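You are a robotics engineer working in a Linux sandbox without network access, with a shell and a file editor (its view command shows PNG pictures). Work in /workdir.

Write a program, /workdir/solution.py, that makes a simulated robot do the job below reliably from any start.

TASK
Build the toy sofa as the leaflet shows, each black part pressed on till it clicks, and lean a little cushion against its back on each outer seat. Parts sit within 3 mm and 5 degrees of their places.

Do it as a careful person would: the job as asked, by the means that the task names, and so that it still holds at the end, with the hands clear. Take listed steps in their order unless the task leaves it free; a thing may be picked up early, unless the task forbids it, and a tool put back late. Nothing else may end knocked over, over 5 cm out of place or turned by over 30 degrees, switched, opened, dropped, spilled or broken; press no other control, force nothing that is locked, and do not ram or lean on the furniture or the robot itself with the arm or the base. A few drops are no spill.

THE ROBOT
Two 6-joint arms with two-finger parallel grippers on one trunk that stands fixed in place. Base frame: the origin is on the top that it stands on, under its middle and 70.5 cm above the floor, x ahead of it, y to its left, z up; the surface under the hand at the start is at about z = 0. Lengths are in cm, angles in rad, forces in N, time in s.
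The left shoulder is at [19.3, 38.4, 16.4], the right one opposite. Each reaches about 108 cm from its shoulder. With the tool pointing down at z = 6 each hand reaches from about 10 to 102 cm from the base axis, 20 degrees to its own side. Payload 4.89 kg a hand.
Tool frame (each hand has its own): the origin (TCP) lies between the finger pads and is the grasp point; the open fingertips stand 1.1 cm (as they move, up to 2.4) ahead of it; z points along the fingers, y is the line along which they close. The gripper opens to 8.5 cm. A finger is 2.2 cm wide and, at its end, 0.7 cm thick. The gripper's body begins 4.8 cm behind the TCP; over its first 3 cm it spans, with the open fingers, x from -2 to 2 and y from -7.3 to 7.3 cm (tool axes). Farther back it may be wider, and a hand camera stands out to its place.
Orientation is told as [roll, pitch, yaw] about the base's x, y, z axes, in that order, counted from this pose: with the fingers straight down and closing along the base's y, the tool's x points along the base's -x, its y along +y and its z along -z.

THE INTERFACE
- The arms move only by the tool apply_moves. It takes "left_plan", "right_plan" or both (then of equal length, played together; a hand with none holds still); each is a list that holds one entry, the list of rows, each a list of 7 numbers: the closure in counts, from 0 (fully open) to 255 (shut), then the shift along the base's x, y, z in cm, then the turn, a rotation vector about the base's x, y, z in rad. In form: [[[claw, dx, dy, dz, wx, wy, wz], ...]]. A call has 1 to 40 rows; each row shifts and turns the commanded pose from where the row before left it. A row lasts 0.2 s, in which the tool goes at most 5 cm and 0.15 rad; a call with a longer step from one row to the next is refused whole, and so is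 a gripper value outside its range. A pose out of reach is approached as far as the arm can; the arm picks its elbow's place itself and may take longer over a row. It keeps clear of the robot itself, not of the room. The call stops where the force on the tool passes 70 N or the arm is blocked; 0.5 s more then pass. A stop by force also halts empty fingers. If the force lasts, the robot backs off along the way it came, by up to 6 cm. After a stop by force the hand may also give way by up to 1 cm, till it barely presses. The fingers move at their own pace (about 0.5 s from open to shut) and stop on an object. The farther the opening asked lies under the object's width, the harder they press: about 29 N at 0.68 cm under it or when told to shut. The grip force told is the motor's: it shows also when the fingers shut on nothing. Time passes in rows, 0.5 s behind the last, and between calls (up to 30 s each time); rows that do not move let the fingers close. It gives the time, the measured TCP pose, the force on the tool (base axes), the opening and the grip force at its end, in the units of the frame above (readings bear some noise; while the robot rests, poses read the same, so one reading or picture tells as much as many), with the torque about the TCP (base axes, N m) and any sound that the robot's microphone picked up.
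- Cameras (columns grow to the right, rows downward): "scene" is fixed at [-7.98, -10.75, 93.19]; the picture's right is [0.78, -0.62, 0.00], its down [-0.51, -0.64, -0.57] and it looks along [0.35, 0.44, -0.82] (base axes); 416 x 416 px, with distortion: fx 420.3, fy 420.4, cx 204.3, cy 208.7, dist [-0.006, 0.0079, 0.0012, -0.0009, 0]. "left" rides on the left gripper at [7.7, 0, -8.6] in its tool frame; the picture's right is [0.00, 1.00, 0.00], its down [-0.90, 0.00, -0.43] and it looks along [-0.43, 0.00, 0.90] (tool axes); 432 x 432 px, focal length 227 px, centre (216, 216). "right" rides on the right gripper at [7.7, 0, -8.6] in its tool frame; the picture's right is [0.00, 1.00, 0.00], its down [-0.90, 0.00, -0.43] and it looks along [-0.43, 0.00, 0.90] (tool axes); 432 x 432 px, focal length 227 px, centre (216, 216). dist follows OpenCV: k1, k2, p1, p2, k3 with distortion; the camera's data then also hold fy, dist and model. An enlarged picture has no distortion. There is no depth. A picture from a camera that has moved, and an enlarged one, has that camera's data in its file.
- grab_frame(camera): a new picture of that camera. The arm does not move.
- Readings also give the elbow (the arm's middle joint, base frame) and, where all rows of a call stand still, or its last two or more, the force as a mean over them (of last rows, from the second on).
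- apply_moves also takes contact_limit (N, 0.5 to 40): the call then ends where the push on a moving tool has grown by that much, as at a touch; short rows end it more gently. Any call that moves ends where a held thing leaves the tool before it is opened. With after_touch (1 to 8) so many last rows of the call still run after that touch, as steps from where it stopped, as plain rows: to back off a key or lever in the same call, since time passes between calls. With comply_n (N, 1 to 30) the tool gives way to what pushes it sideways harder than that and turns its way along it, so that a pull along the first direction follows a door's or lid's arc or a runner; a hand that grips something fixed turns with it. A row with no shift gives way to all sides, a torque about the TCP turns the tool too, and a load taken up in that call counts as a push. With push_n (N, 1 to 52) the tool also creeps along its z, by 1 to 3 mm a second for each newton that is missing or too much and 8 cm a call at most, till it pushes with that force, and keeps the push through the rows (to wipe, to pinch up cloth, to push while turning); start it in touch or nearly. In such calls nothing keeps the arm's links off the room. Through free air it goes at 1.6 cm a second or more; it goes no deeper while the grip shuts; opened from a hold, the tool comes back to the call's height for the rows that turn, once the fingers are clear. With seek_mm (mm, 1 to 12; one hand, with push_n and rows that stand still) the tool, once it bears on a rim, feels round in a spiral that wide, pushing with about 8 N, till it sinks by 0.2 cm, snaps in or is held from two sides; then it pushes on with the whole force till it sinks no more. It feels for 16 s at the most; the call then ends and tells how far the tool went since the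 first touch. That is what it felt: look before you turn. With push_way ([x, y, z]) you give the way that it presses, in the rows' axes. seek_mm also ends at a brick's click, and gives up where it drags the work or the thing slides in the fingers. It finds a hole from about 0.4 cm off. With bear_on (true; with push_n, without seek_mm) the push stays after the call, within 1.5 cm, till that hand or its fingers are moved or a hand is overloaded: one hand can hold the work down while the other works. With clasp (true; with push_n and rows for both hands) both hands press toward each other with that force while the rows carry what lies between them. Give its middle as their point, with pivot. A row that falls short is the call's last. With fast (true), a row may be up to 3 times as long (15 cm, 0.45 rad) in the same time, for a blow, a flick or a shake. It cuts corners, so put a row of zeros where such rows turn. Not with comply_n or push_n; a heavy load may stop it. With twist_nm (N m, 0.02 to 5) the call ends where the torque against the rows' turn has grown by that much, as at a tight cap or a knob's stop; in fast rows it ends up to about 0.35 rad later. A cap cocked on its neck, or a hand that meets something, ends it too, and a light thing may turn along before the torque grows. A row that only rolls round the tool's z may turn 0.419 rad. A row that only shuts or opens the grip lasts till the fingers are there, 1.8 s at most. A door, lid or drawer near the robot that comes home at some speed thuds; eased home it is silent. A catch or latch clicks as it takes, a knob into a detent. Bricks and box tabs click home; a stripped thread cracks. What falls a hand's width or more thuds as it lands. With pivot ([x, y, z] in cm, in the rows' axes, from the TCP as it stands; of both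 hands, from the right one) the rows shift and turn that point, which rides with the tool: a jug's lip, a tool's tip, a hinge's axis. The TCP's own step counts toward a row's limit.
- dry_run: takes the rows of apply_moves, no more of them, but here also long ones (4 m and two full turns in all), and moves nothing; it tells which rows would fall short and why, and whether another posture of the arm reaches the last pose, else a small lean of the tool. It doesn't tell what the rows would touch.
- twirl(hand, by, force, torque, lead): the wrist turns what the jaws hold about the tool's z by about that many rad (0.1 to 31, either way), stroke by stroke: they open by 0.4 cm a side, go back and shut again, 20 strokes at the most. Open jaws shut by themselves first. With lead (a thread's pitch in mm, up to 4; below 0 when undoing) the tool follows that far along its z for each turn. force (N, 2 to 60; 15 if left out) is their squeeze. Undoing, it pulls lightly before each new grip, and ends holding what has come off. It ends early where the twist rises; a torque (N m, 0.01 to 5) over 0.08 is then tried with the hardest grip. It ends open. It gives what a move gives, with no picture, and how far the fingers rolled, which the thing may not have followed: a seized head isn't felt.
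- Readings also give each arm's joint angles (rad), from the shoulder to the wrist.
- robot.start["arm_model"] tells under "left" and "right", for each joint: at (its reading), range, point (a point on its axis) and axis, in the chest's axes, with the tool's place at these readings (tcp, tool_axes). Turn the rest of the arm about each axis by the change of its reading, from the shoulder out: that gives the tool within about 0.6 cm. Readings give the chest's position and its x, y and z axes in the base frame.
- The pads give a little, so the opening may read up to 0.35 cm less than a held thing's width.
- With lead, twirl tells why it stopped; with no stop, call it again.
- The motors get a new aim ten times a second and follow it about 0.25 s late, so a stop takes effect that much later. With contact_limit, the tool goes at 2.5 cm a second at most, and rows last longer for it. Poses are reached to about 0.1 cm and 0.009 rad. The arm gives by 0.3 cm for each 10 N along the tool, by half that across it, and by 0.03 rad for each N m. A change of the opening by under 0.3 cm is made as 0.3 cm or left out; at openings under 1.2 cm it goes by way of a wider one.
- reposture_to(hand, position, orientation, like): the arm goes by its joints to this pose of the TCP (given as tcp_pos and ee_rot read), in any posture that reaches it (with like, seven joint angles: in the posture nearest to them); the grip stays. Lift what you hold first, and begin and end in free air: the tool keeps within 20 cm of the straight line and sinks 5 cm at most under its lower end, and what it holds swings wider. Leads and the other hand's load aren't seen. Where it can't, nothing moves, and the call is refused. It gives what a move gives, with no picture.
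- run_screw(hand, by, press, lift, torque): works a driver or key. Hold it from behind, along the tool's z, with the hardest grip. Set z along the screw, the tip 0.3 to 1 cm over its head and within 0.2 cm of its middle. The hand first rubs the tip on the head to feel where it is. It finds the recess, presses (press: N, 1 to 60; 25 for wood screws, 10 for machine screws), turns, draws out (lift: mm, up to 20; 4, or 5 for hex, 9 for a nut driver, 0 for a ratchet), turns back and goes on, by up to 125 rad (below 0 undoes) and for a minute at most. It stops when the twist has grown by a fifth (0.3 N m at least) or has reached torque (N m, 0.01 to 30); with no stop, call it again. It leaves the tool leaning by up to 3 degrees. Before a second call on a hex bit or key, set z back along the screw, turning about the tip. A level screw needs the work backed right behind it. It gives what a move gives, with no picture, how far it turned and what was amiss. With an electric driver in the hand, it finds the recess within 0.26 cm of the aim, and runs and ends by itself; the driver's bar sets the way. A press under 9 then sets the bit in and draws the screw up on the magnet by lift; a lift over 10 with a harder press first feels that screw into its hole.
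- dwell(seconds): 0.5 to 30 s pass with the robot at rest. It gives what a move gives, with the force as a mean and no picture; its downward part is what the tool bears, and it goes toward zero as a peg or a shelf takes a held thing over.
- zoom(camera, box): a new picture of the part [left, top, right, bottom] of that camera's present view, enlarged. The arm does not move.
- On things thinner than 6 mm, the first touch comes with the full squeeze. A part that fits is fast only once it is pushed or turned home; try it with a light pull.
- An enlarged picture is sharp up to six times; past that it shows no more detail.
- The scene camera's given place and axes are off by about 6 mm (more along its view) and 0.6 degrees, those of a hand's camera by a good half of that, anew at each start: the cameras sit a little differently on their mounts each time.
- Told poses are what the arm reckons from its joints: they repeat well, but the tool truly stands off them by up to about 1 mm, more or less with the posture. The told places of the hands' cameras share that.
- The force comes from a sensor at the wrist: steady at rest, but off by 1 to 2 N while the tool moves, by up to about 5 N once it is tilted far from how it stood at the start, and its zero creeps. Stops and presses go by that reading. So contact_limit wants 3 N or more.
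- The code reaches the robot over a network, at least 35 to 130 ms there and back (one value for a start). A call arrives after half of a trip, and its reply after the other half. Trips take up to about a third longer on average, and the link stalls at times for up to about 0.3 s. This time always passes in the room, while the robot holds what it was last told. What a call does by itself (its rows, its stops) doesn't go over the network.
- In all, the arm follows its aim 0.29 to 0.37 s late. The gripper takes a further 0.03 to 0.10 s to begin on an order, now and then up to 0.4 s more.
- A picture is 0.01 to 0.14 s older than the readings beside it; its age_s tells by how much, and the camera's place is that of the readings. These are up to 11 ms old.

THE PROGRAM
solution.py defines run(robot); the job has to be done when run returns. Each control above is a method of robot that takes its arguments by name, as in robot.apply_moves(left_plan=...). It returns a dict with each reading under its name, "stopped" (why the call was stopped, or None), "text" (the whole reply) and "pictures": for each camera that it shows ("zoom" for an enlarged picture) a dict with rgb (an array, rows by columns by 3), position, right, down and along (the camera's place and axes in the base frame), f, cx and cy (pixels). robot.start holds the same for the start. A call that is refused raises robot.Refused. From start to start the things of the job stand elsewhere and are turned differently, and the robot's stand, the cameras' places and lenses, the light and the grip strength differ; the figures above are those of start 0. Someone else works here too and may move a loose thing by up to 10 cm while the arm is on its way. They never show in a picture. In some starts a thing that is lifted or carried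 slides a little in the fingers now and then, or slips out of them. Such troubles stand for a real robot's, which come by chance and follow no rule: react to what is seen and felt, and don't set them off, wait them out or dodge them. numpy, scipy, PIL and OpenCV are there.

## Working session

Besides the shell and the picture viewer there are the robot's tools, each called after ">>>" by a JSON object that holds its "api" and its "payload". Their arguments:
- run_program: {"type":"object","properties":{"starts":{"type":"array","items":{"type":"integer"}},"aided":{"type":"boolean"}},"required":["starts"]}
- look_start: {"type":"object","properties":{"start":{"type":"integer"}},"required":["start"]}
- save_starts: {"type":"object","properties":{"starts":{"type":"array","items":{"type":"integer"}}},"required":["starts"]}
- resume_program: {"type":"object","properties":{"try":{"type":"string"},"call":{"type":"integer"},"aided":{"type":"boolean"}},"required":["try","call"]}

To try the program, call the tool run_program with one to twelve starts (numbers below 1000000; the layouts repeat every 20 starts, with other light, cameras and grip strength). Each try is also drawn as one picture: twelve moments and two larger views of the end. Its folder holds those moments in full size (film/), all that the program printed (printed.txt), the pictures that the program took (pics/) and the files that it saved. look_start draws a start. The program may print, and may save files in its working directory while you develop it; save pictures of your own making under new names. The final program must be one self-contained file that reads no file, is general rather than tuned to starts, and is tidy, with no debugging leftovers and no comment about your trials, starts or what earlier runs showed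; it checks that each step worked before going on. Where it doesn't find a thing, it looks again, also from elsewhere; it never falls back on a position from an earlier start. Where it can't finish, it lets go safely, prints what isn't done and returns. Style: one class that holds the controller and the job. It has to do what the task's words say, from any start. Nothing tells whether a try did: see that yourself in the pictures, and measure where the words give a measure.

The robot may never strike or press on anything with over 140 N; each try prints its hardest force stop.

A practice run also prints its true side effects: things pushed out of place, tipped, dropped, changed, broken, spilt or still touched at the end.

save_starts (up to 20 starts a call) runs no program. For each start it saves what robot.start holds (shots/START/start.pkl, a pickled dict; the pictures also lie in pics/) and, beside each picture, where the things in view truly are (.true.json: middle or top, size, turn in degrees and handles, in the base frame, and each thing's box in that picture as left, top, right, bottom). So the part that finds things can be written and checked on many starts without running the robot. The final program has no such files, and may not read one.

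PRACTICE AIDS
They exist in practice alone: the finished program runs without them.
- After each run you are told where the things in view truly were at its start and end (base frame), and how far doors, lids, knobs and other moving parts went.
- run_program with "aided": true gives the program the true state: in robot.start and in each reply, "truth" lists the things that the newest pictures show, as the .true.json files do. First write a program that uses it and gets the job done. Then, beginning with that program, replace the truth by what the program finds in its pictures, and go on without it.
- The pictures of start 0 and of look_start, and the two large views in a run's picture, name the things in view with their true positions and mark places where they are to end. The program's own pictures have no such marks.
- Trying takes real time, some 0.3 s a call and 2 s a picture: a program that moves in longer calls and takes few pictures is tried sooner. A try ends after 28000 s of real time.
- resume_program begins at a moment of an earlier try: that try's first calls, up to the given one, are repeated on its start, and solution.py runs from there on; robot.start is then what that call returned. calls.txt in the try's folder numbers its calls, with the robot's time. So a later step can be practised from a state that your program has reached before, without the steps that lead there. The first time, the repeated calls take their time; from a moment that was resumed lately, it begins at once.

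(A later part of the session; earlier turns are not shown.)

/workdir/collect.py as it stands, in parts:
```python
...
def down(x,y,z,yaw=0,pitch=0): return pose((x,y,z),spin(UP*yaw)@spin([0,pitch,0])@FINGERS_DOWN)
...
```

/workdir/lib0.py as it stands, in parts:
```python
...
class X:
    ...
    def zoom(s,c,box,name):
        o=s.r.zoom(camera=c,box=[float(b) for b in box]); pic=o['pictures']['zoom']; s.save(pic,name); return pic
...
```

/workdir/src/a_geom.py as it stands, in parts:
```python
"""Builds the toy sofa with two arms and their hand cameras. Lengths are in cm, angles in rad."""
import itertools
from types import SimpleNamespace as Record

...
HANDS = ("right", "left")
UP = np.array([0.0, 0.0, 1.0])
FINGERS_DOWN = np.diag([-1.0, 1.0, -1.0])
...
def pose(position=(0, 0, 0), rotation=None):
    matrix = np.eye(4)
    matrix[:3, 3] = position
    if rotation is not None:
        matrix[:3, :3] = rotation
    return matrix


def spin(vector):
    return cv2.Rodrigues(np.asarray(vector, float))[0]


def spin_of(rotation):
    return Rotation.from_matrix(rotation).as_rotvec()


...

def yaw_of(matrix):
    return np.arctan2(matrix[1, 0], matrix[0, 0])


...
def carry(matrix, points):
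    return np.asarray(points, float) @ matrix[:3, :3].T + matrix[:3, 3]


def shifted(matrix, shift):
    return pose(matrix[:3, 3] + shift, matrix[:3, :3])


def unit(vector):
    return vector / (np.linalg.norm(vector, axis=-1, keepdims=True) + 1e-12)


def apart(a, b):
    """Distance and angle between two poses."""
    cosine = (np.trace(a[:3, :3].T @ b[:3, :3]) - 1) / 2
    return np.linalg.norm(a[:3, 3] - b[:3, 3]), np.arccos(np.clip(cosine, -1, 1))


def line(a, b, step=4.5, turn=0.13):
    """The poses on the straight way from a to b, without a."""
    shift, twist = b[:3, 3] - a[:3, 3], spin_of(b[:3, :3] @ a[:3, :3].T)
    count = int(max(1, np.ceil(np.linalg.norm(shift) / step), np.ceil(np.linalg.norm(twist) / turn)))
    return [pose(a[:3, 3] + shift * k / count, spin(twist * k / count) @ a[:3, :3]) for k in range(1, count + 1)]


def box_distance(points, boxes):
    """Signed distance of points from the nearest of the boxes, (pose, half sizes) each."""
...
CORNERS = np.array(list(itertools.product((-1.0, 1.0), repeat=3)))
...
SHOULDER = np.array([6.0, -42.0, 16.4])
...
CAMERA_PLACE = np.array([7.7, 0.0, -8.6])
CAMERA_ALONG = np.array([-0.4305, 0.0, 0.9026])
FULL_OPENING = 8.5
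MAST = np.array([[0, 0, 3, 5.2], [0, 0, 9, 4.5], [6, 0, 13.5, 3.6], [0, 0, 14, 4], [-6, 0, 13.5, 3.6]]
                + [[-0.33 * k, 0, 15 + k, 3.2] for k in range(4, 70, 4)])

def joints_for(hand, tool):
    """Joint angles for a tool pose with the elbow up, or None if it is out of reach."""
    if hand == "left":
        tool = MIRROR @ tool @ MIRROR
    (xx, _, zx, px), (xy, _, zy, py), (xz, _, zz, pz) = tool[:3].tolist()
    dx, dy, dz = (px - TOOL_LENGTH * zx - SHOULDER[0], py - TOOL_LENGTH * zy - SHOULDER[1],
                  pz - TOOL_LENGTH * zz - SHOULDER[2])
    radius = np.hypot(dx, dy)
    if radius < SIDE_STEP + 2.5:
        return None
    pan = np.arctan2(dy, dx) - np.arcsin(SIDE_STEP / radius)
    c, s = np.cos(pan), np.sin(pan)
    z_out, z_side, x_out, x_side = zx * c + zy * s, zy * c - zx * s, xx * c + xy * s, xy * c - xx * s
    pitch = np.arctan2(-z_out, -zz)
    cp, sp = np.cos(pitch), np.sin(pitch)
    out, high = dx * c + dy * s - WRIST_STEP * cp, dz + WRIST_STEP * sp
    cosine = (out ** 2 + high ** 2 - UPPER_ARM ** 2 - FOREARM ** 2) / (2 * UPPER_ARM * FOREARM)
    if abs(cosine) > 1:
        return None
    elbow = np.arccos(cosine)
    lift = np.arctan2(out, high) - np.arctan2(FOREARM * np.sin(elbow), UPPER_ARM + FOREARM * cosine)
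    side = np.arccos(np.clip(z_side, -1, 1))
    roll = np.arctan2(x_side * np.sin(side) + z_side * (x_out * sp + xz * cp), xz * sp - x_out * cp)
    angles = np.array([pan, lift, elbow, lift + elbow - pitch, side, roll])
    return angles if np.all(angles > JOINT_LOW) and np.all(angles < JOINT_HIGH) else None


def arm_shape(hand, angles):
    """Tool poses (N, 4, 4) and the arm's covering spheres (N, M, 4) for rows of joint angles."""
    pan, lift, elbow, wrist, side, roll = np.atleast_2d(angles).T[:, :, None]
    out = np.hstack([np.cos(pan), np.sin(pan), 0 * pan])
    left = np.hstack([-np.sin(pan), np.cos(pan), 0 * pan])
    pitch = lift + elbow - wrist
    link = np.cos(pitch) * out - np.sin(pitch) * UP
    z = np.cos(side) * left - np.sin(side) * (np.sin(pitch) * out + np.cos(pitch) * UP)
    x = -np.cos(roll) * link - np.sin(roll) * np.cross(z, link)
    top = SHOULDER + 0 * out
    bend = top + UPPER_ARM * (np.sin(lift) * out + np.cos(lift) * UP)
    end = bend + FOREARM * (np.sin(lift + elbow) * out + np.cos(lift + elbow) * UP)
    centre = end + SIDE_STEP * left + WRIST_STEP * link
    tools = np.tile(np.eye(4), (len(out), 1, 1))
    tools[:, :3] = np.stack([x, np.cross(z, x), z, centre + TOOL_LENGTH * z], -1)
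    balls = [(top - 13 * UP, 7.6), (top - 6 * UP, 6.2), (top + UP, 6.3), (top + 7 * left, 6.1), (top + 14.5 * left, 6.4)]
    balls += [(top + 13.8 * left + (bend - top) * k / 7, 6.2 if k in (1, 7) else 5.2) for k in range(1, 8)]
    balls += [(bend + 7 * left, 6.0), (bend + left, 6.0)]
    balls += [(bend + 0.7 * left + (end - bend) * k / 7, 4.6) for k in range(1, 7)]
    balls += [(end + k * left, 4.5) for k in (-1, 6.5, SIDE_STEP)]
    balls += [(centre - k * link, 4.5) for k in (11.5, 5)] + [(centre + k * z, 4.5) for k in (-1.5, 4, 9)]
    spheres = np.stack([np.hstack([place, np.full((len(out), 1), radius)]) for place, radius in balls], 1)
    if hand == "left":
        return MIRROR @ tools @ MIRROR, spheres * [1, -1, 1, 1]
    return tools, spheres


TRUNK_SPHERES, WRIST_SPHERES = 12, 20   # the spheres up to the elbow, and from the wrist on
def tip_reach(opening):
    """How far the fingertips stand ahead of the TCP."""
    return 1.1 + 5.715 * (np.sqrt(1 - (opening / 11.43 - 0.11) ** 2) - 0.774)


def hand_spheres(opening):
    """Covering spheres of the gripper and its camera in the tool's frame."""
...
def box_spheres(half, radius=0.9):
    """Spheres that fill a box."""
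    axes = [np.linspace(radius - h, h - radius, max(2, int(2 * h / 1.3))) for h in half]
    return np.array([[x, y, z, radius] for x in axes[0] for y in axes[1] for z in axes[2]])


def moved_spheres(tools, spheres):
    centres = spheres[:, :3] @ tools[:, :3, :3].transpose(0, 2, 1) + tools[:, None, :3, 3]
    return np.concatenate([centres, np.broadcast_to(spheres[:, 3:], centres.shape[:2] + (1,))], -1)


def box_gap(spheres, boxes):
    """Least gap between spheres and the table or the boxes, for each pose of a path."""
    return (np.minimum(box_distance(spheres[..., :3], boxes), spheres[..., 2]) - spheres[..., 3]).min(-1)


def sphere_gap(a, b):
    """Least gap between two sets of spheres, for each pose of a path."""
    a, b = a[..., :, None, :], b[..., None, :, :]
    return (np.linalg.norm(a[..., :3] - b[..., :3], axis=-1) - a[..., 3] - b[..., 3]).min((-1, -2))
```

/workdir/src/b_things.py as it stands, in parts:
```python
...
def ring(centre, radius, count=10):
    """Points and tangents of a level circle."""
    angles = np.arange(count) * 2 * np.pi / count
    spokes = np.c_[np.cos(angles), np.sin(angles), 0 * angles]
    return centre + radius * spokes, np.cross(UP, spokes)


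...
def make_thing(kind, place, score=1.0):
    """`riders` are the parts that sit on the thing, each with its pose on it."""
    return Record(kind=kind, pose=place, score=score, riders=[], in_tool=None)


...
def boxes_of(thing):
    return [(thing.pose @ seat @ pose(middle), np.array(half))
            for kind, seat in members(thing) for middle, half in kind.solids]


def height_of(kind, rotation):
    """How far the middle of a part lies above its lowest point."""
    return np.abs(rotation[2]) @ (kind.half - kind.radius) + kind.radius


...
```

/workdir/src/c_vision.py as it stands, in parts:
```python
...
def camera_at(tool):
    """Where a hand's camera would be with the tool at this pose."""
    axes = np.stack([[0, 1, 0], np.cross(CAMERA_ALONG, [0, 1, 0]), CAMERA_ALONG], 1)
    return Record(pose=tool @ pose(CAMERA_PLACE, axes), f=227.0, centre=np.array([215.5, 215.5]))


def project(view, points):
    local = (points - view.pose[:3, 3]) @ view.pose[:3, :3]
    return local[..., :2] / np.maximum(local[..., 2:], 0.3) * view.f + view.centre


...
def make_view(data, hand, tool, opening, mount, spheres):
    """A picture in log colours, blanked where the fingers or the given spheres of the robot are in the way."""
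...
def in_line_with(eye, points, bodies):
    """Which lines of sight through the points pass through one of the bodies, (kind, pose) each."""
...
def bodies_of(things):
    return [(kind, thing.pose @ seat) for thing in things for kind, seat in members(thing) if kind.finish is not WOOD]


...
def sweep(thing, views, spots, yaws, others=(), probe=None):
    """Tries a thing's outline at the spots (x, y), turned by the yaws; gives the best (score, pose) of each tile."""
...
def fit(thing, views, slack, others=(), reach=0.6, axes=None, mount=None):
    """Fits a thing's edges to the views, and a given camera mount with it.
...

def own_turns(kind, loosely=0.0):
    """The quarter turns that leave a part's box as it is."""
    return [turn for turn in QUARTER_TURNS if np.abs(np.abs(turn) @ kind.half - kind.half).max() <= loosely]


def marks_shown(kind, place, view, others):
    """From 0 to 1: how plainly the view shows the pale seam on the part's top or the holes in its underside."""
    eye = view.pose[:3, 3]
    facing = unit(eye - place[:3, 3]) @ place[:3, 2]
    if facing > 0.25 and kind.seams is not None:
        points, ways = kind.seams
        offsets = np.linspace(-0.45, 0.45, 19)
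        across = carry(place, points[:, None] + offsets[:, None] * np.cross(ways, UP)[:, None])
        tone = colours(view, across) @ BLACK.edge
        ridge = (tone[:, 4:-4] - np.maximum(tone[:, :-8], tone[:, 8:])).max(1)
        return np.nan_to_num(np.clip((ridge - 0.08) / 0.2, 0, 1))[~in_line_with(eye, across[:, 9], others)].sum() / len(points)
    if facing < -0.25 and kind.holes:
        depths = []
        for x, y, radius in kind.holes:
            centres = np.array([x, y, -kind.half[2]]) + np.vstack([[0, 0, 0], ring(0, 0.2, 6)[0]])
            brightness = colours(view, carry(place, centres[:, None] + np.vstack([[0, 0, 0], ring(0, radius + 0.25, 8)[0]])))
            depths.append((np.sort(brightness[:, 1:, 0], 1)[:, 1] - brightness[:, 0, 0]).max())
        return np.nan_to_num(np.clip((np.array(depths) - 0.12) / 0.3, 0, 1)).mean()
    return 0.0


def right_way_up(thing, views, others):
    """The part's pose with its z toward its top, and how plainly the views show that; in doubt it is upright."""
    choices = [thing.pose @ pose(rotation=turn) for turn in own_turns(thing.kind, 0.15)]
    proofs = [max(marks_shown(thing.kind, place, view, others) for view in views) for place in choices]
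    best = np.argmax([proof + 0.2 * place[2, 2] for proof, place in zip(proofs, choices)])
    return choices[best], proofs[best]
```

```bash
cd /workdir && python3 - <<'E'
s=open('src/c_vision.py').read()
s=s.replace("return np.nan_to_num(np.clip((np.array(depths) - 0.12) / 0.3, 0, 1)).mean()","return np.nan_to_num(np.clip((np.array(depths) - 0.2) / 0.25, -0.3, 1)).mean()")
s=s.replace('"""From 0 to 1: how plainly the view shows the pale seam on the part\'s top or the holes in its underside."""','"""Up to 1: how plainly the view shows the pale seam on the part\'s top or the holes in its underside."""')
s=s.replace("proofs = [max(marks_shown(thing.kind, place, view, others) for view in views) for place in choices]","proofs = [sum(marks_shown(thing.kind, place, view, others) for view in views) for place in choices]")
s=s.replace('''def own_turns(''','''def levelled(place):
    """The pose turned by the least angle that sets one of its axes upright, and that angle."""
    axis = np.abs(place[2, :3]).argmax()
    turn = np.cross(place[:3, axis] * np.sign(place[2, axis]), UP)
    angle = np.arcsin(min(np.linalg.norm(turn), 1))
    return pose(place[:3, 3], spin(unit(turn) * angle) @ place[:3, :3]), angle


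def settle(thing, views, others):
    """Measures a loose part and scores it anew. Unless it plainly leans, it lies flat."""
    result = fit(thing, views, (1, 1, 0.5, 0.1, 0.1, 0.2), others)
    flat, lean = levelled(result.pose)
    level = fit(make_thing(thing.kind, flat), views, (0.5, 0.5, 0.3, 1e-3, 1e-3, 0.1), others, reach=0.4)
    if lean < 0.06 or level.share > result.share - 0.08:
        result = level
    thing.pose = result.pose
    scores = sweep(thing, views, thing.pose[None, :2, 3], [0.0], others)
    floating = abs(thing.pose[2, 3] - height_of(thing.kind, thing.pose[:3, :3]) - TRAY_FLOOR / 2) > 0.7
    thing.score = (result.share + (scores[0][0] if scores else 0)) / 2 - 0.15 * floating


def own_turns(''')
open('src/c_vision.py','w').write(s)
s=open('src/a_geom.py').read()
s=s.replace('import itertools\n','import functools\nimport itertools\n')
s=s.replace('''def yaw_of(''','''def facing_down(position, yaw=0.0, pitch=0.0):
    """A tool pose with the fingers down."""
    return pose(position, spin(UP * yaw) @ spin((0, pitch, 0)) @ FINGERS_DOWN)


def yaw_of(''')
s=s.replace('''def unit(vector):''','''def backed(tool, by):
    """A tool pose drawn back along its fingers."""
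    return shifted(tool, -by * tool[:3, 2])


def unit(vector):''')
s=s.replace("def moved_spheres(tools, spheres):\n","def moved_spheres(tools, spheres):\n    tools = np.reshape(tools, (-1, 4, 4))\n")
s=s.replace("(top + 14.5 * left, 6.4)]","(top + 15 * left, 6.6)]")
open('src/a_geom.py','w').write(s)
E
cat > src/c_wgrasp.py <<'E'

# ---------------------------------------------------------------- grasps and places

PAD_POINTS = np.array(list(itertools.product(np.linspace(-0.88, 0.88, 5), np.arange(0.1, 3.6, 0.2))))
PAD_AREA = 2.2 * 3.6
STEEPEST = 1.06     # the most that the fingers lean
PLAY = 0.9          # how much wider than a part the fingers stand when they come and go


@functools.cache
def grasps(name):
    """The ways to hold a part between the pads: tool poses in the part's frame, widths and costs."""
    kind = PARTS[name][0]
    asides = np.array([0, 0.5, -0.5, 1.1, -1.1, 1.7, -1.7])
    tools, widths, costs = [], [], []
    for axis, sign, step in itertools.product(range(3), (1, -1), range(24)):
        width = 2 * kind.half[axis]
        y = sign * np.eye(3)[axis]
        z = spin(np.eye(3)[axis] * step * np.pi / 12) @ np.eye(3)[axis - 1]
        x = np.cross(y, z)
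        extent = np.abs(z) @ (kind.half - kind.radius) + kind.radius
        depths = np.arange(min(extent - 0.3, 3.6 - extent), 0.7 - extent, -0.2)
        for aside, depth in itertools.product(asides, depths if width < FULL_OPENING - PLAY else ()):
            tip = aside * x + depth * z
            pad = tip + PAD_POINTS[:, :1] * x - PAD_POINTS[:, 1:] * z
            touching = pad[(np.abs(pad) < kind.half - 0.55 * kind.radius).all(1)]
            area = len(touching) / len(PAD_POINTS) * PAD_AREA
            if area > 1.2:
                tools.append(pose(tip - tip_reach(width) * z, np.stack([x, y, z], 1)))
                widths.append(width)
                costs.append(0.5 * max(3.6 - area, 0) + 0.5 * abs(aside) + 0.1 * np.linalg.norm(touching.mean(0)))
    return Record(tools=np.array(tools), widths=np.array(widths), costs=np.array(costs))


def on_frame(kind, x, y, below=0.0):
    """The poses, all alike, in which a part stands on the frame at (x, y), with `below` cm of parts under it."""
    place = pose((x, y, PLATE_TOP + below + kind.half[2]))
    return [place @ pose(rotation=turn) for turn in own_turns(kind) if turn[2, 2] > 0]


def against_back(x, lean=0.3):
    """The poses in which a cushion stands on a seat and leans on the back."""
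    turn = spin((-lean, 0, 0))
    depth, height = np.abs(turn[1:]) @ CUSHION.half
    place = pose((x, 3.5 - BACK.half[1] - depth - 0.05, PLATE_TOP + 2 * SEAT.half[2] + height), turn)
    return [place @ pose(rotation=turn) for turn in own_turns(CUSHION)]


# The leaflet's steps: what goes where on the frame.
STEPS = [("left seat", SEAT, on_frame(SEAT, 5.8, -0.6)), ("right seat", SEAT, on_frame(SEAT, -5.8, -0.6)),
         ("middle seat", SEAT, on_frame(SEAT, 0, -0.6)),
         ("left arm", ARM, on_frame(ARM, 9.95, -1.1)), ("right arm", ARM, on_frame(ARM, -9.95, -1.1)),
         ("back", BACK, on_frame(BACK, 0, 3.5)), ("head roll", ROLL, on_frame(ROLL, 0, 3.5, 2 * BACK.half[2])),
         ("left cushion", CUSHION, against_back(5.8)), ("right cushion", CUSHION, against_back(-5.8))]

# What may stand round the job's things is not measured: from this far outside them the arms keep this high.
HEADROOM = [(1.2, 7.5), (5.0, 15.0), (11.0, 22.0), (16.0, 28.0)]
COMPASS = ring(0, 1, 24)[0][:, :2]
E
cat > src/d_motion.py <<'E'


class SofaBuilder:
    """Controls the two arms and does the job. A step that fails raises RuntimeError and is tried anew."""

    def __init__(self, robot):
        self.robot = robot
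        self.now = dict(robot.start)
        self.heard = ""
        self.opening = {hand: FULL_OPENING for hand in HANDS}   # as last asked for
        self.mount = {hand: np.zeros(6) for hand in HANDS}      # each camera's error on its mount
        self.held = None                                        # the part in a hand, with that hand and its width
        self.frame, self.trays, self.loose = None, [], []
        self.zone, self.left_end = None, np.inf

    # ------------------------------------------------------------ readings and plain moves

    def tool(self, hand):
        turn = Rotation.from_euler("xyz", self.now[hand + "_ee_rot"]).as_matrix()
        return pose(self.now[hand + "_tcp_pos"], turn @ FINGERS_DOWN)

    def joints(self, hand):
        return np.delete(self.now[hand + "_joint angles"], 2)

    def width(self, hand):
        return min(self.now[hand + "_grip_width"], FULL_OPENING)

    def rows(self, hand, poses):
        claw = int(round(255 * (1 - self.opening[hand] / FULL_OPENING)))
        return [[claw, *(b[:3, 3] - a[:3, 3]).tolist(), *spin_of(b[:3, :3] @ a[:3, :3].T).tolist()]
                for a, b in zip([self.tool(hand)] + poses, poses)]

    def follow(self, hand, poses, rest=0, **options):
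        """Moves the tool through the poses and rests for some rows; gives the reason if the move was stopped."""
        rows = self.rows(hand, poses + (poses[-1:] or [self.tool(hand)]) * rest)
        for first in range(0, len(rows), 40):
            reply = self.robot.apply_moves(**{hand + "_plan": [rows[first:first + 40]]}, **options)
            self.now.update(reply)
            self.heard += str(reply.get("heard") or "")
            trace(self, hand, reply, options)  #DBG
            if reply["stopped"]:
                return reply["stopped"]
        return None

    def move(self, hand, goal, step=1.5, rest=1, **options):
        """A short straight move that has to get through."""
        stopped = self.follow(hand, line(self.tool(hand), goal, step, 0.1), rest, **options)
        if stopped:
            raise RuntimeError(f"the {hand} hand was stopped: {stopped}")

    def set_opening(self, hand, opening):
        self.opening[hand] = float(np.clip(opening, 0, FULL_OPENING))
        self.follow(hand, [], rest=3)

    # ------------------------------------------------------------ keeping clear

    def things(self):
        return ([self.frame] if self.frame else []) + self.trays + self.loose

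    def obstacles(self, without=None):
        return [box for thing in self.things() if thing is not without for box in boxes_of(thing)]

    def others(self, thing):
        """The parts that may hide or adjoin a thing in a picture."""
        if self.held:
            self.held.part.pose = self.tool(self.held.hand) @ self.held.in_tool
        carried = [self.held.part] if self.held else []
        return bodies_of([other for other in self.things() + carried if other is not thing])

    def mark_zone(self):
        """The zone spans the job's things and the table between them and the robot."""
        corners = np.vstack([carry(thing.pose, CORNERS * (thing.kind.half + 1.5 * (thing.kind.finish is not WOOD)))
                             for thing in self.things()])[:, :2]
        self.zone = (np.vstack([corners, corners * [0, 1]]) @ COMPASS.T).max(0)

    def room_gap(self, spheres):
        """Gap to what may stand outside the zone: toys and the leaflet, and on the left a curtain and a wall."""
        x, y, z, radius = np.moveaxis(spheres, -1, 0)
        outside = np.inf if self.zone is None else (spheres[..., :2] @ COMPASS.T - self.zone).max(-1)
        gaps = [np.maximum(distance - outside, z - height) for distance, height in HEADROOM]
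        gaps += [np.maximum(self.left_end + 8 - y, 23 - x), self.left_end + 18 - y]
        return (np.min(gaps, 0) - radius).min(-1)

    def body(self, hand, angles=None):
        """The spheres of an arm and its hand."""
        tools, arm = arm_shape(hand, self.joints(hand) if angles is None else angles)
        return np.concatenate([arm, moved_spheres(tools, hand_spheres(self.width(hand)))], 1)[0]

    def clearance(self, hand, angles, opening, boxes, held=None, margin=0.0, other=None):
        """For each row of joint angles, the room that is left; `other` are the other arm's spheres."""
        tools, arm = arm_shape(hand, angles)
        spheres = hand_spheres(opening)
        if held:
            filling = box_spheres(held.part.kind.half)
            spheres = np.vstack([spheres, np.c_[carry(held.in_tool, filling[:, :3]), filling[:, 3]]])
        gripper = moved_spheres(tools, spheres)
        trunk, front = arm[:, 3:TRUNK_SPHERES], np.concatenate([arm[:, TRUNK_SPHERES:], gripper], 1)
        every = np.concatenate([trunk, front], 1)
        other = self.body(other_hand(hand)) if other is None else other
        return np.min([box_gap(trunk[:, :3], boxes), box_gap(front, boxes) - margin, self.room_gap(front),
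                       sphere_gap(every, MAST) - 0.5, sphere_gap(every, other) - 1.8,
                       sphere_gap(np.concatenate([arm[:, -2:], gripper], 1), arm[:, :WRIST_SPHERES]) - 1.3,
                       sphere_gap(arm[:, WRIST_SPHERES + 1:], arm[:, :TRUNK_SPHERES])], 0)

    def is_clear(self, hand, tools, opening, boxes, **options):
        """Whether the arm reaches all these poses in one posture, with nothing in its way."""
        angles = [joints_for(hand, tool) for tool in tools]
        if any(row is None for row in angles) or np.ptp(angles, axis=0).max() > 2:
            return False
        return self.clearance(hand, np.array(angles), opening, boxes, **options).min() >= 0

    # ------------------------------------------------------------ ways through the air

    def route(self, hand, start, goal, opening, boxes, held=None, other=None):
        """Tool poses of a free way from the joint angles `start` to the goal, or None."""
        end = joints_for(hand, goal)
        if end is None:
            return None

        def raised(angles, by):
            tool = arm_shape(hand, angles)[0][0]
            outward = unit((tool[:3, 3] - shoulder_of(hand)) * [1, 1, 0])
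            rows = (joints_for(hand, shifted(tool, by * (UP + k * outward))) for k in (0, 0.4, -0.5))
            return [row for row in rows if row is not None and np.abs(row - angles).max() < 2][:1]

        choices = [[]]
        for by in (3, 7, 12, 20):
            first, last = raised(start, by), raised(end, by)
            choices += [first, last, first + last]
        for by, share, (lift, elbow) in itertools.product((5, 15), (0.0, 0.5, 1.0), ((0.1, 1.5), (-0.3, 1.9))):
            pan, roll = (start + (end - start) * share)[[0, 5]]
            high = np.array([pan, lift, elbow, lift + elbow, np.pi / 2, roll])
            choices.append(raised(start, by) + [high] + raised(end, by))
        for between in choices:
            stations = [start] + between + [end]
            angles = [start]
            for a, b in zip(stations, stations[1:]):
                tools = arm_shape(hand, np.linspace(a, b, 9))[0]
                shift, turn = np.max([apart(p, q) for p, q in zip(tools, tools[1:])], 0) * 8
                count = 1 + int(max(shift / 3.8, turn / 0.13, np.abs(b - a).max() / 0.16))
                angles += list(np.linspace(a, b, 2 * count + 1)[1:])
            room = self.clearance(hand, np.array(angles), opening, boxes, held, 1.2, other)
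            so_far = np.minimum(np.maximum.accumulate(room), np.maximum.accumulate(room[::-1])[::-1])
            if (room > np.minimum(so_far, 0) - 0.2).all():
                return list(arm_shape(hand, np.array(angles[2::2]))[0][:-1]) + [goal]
        return None

    def reachable(self, hand, poses):
        """Asks the robot whether it would get through the poses."""
        stride = len(poses) // 39 + 1
        try:
            text = self.robot.dry_run(**{hand + "_plan": [self.rows(hand, poses[::-1][::stride][::-1])]})["text"]
        except self.robot.Refused as refusal:
            log("dry refused", refusal)  #DBG
            return False
        if "would fall short" in text: log("dry", hand, poses[-1][:3, 3], text[:150])  #DBG
        return "would fall short" not in text

    def travel(self, hand, goal, then=()):
        """Goes to the goal on a free way; False, without moving, if there is none or `then` is out of reach."""
        held = self.held if self.held and self.held.hand == hand else None
        opening = max(self.width(hand), self.opening[hand])
        way = self.route(hand, self.joints(hand), goal, opening, self.obstacles(), held)
        if way is None: log("no route", hand, goal[:3, 3])  #DBG
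        if way is None or not self.reachable(hand, way + list(then)):
            return False
        stopped = self.follow(hand, way, rest=2)
        if stopped:
            raise RuntimeError(f"the {hand} hand was stopped on its way: {stopped}")
        return True

    def parking_places(self, hand, points):
        """High tool poses in which an arm leaves the room over the points free, the best first."""
        side = 1 if hand == "left" else -1
        tools = [facing_down(shoulder_of(hand) + (27 * np.cos(angle), 27 * np.sin(angle), 28), angle)
                 for angle in side * np.radians([-30, -15, 0, 15, 30, 50, 70, 90])]
        columns = np.array([[x, y, z, 0] for x, y, _ in points for z in (5, 15, 25, 35, 45)])
        boxes, base = self.obstacles(), self.body(other_hand(hand))[:3]
        tools = [tool for tool in tools if self.is_clear(hand, [tool], FULL_OPENING, boxes, other=base)]
        gaps = [min(sphere_gap(self.body(hand, joints_for(hand, tool))[3:], columns), 25)
                - 0.05 * apart(tool, self.tool(hand))[0] for tool in tools]
        return [tools[k] for k in np.argsort(gaps)[::-1]]

    def park(self, hand, points):
        for tool in self.parking_places(hand, points):
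            if apart(tool, self.tool(hand))[0] < 1 or self.travel(hand, tool):
                return

    # ------------------------------------------------------------ looking

    def picture(self, hand, around=None):
        """A picture of a hand's camera, enlarged around the given points."""
        if around is None:
            reply = self.robot.grab_frame(camera=hand)
        else:
            pixels = project(camera_at(self.tool(hand)), around).clip(0, 432)
            half = np.clip(np.ptp(pixels, axis=0).max() / 2 + 8, 36, 215)
            u, v = np.clip((pixels.min(0) + pixels.max(0)) / 2, half, 432 - half)
            reply = self.robot.zoom(camera=hand, box=[float(k) for k in (u - half, v - half, u + half, v + half)])
        self.now.update(reply)
        data = reply["pictures"][hand if around is None else "zoom"]
        spheres = np.vstack([self.body(other_hand(hand)), self.body(hand)[:WRIST_SPHERES], MAST])
        keep_picture(data, hand, self.tool(hand), self.width(hand), self.mount[hand], spheres)  #DBG
        return make_view(data, hand, self.tool(hand), self.width(hand), self.mount[hand], spheres)

    def look(self, hand, points, distance, slant=(0, 0), like=None):
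        """A picture of the points from about this distance, or None if the hand finds no place for that.

        slant is the wished offset of the camera for each cm of its height; like is a wished turn of the tool.
        """
        centre, start = (points.min(0) + points.max(0)) / 2, self.joints(hand)
        held = self.held if self.held and self.held.hand == hand else None
        wished = unit(np.r_[slant, 1.0])
        choices = []
        for yaw, pitch, aim in itertools.product(np.arange(24) * np.pi / 12, (0, -0.25, 0.25, -0.5, 0.5),
                                                 (0.3, 0.42) if held else (-0.1, 0.08, 0.25, 0.4)):
            rotation = facing_down((0, 0, 0), yaw, pitch)[:3, :3]
            ray = rotation @ spin((0, aim, 0)) @ CAMERA_ALONG
            for farther in (1.0, 1.25, 1.55):
                tool = pose(centre - ray * distance * farther - rotation @ CAMERA_PLACE, rotation)
                angles = joints_for(hand, tool)
                if angles is None:
                    continue
                pixels = project(camera_at(tool), points)
                lowest = 215 if held else 250
                cut_off = np.mean((np.abs(pixels[:, 0] - 216) > 210) | (pixels[:, 1] < 5) | (pixels[:, 1] > lowest))
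                cost = 2 * np.linalg.norm(ray + wished) + farther + 0.3 * abs(pitch) + 2 * cut_off
                cost += 0.04 * np.abs(angles - start).sum() + (0.6 * apart(tool, like)[1] if like is not None else 0)
                choices.append((cost, tool, angles))
        boxes, other, opening = self.obstacles(), self.body(other_hand(hand)), max(self.width(hand), self.opening[hand])
        tall = [body for body in self.others(None) if box_distance(centre, [(body[1], body[0].half)]) > 1.5
                and body[0] is BACK and not held]
        tries = 0
        for _, tool, angles in sorted(choices, key=lambda choice: choice[0])[:500]:
            eye = carry(tool, CAMERA_PLACE)
            sight = np.c_[np.linspace(eye, centre, 14)[2:], np.linspace(0.5, 3.0, 12)]
            robot = np.vstack([other, self.body(hand, angles)[:WRIST_SPHERES], MAST])
            if sphere_gap(sight, robot) < 0 or in_line_with(eye, centre[None], tall)[0] and np.ptp(points, axis=0).max() < 15:
                continue
            if self.clearance(hand, angles, opening, boxes, held, 1.5, other)[0] < 0:
                continue
            if self.travel(hand, tool):
                return self.picture(hand, points)
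            tries += 1
            if tries == 6:
                break
        log("no look", hand, centre)  #DBG
        return None

    def look_with_any(self, points, distance, slant=(0, 0)):
        """Looks with the hand that suits the place, else with the other one."""
        centre = points.mean(0)
        ease = {hand: abs(np.linalg.norm((centre - shoulder_of(hand))[:2]) - 42) for hand in HANDS}
        for hand in [self.held.hand] if self.held else sorted(HANDS, key=ease.get):
            self.park(other_hand(hand), [centre])
            view = self.look(hand, points, distance, slant)
            if view is not None:
                return view
        return None
E
python3 - <<'E'
s=open('/workdir/src/a_geom.py').read()
s=s.replace('''def joints_for(''','''def other_hand(hand):
    return HANDS[hand == "right"]


def shoulder_of(hand):
    return SHOULDER * [1, 1 if hand == "right" else -1, 1]


def joints_for(''')
open('/workdir/src/a_geom.py','w').write(s)
E
```

```text
(no output)
```

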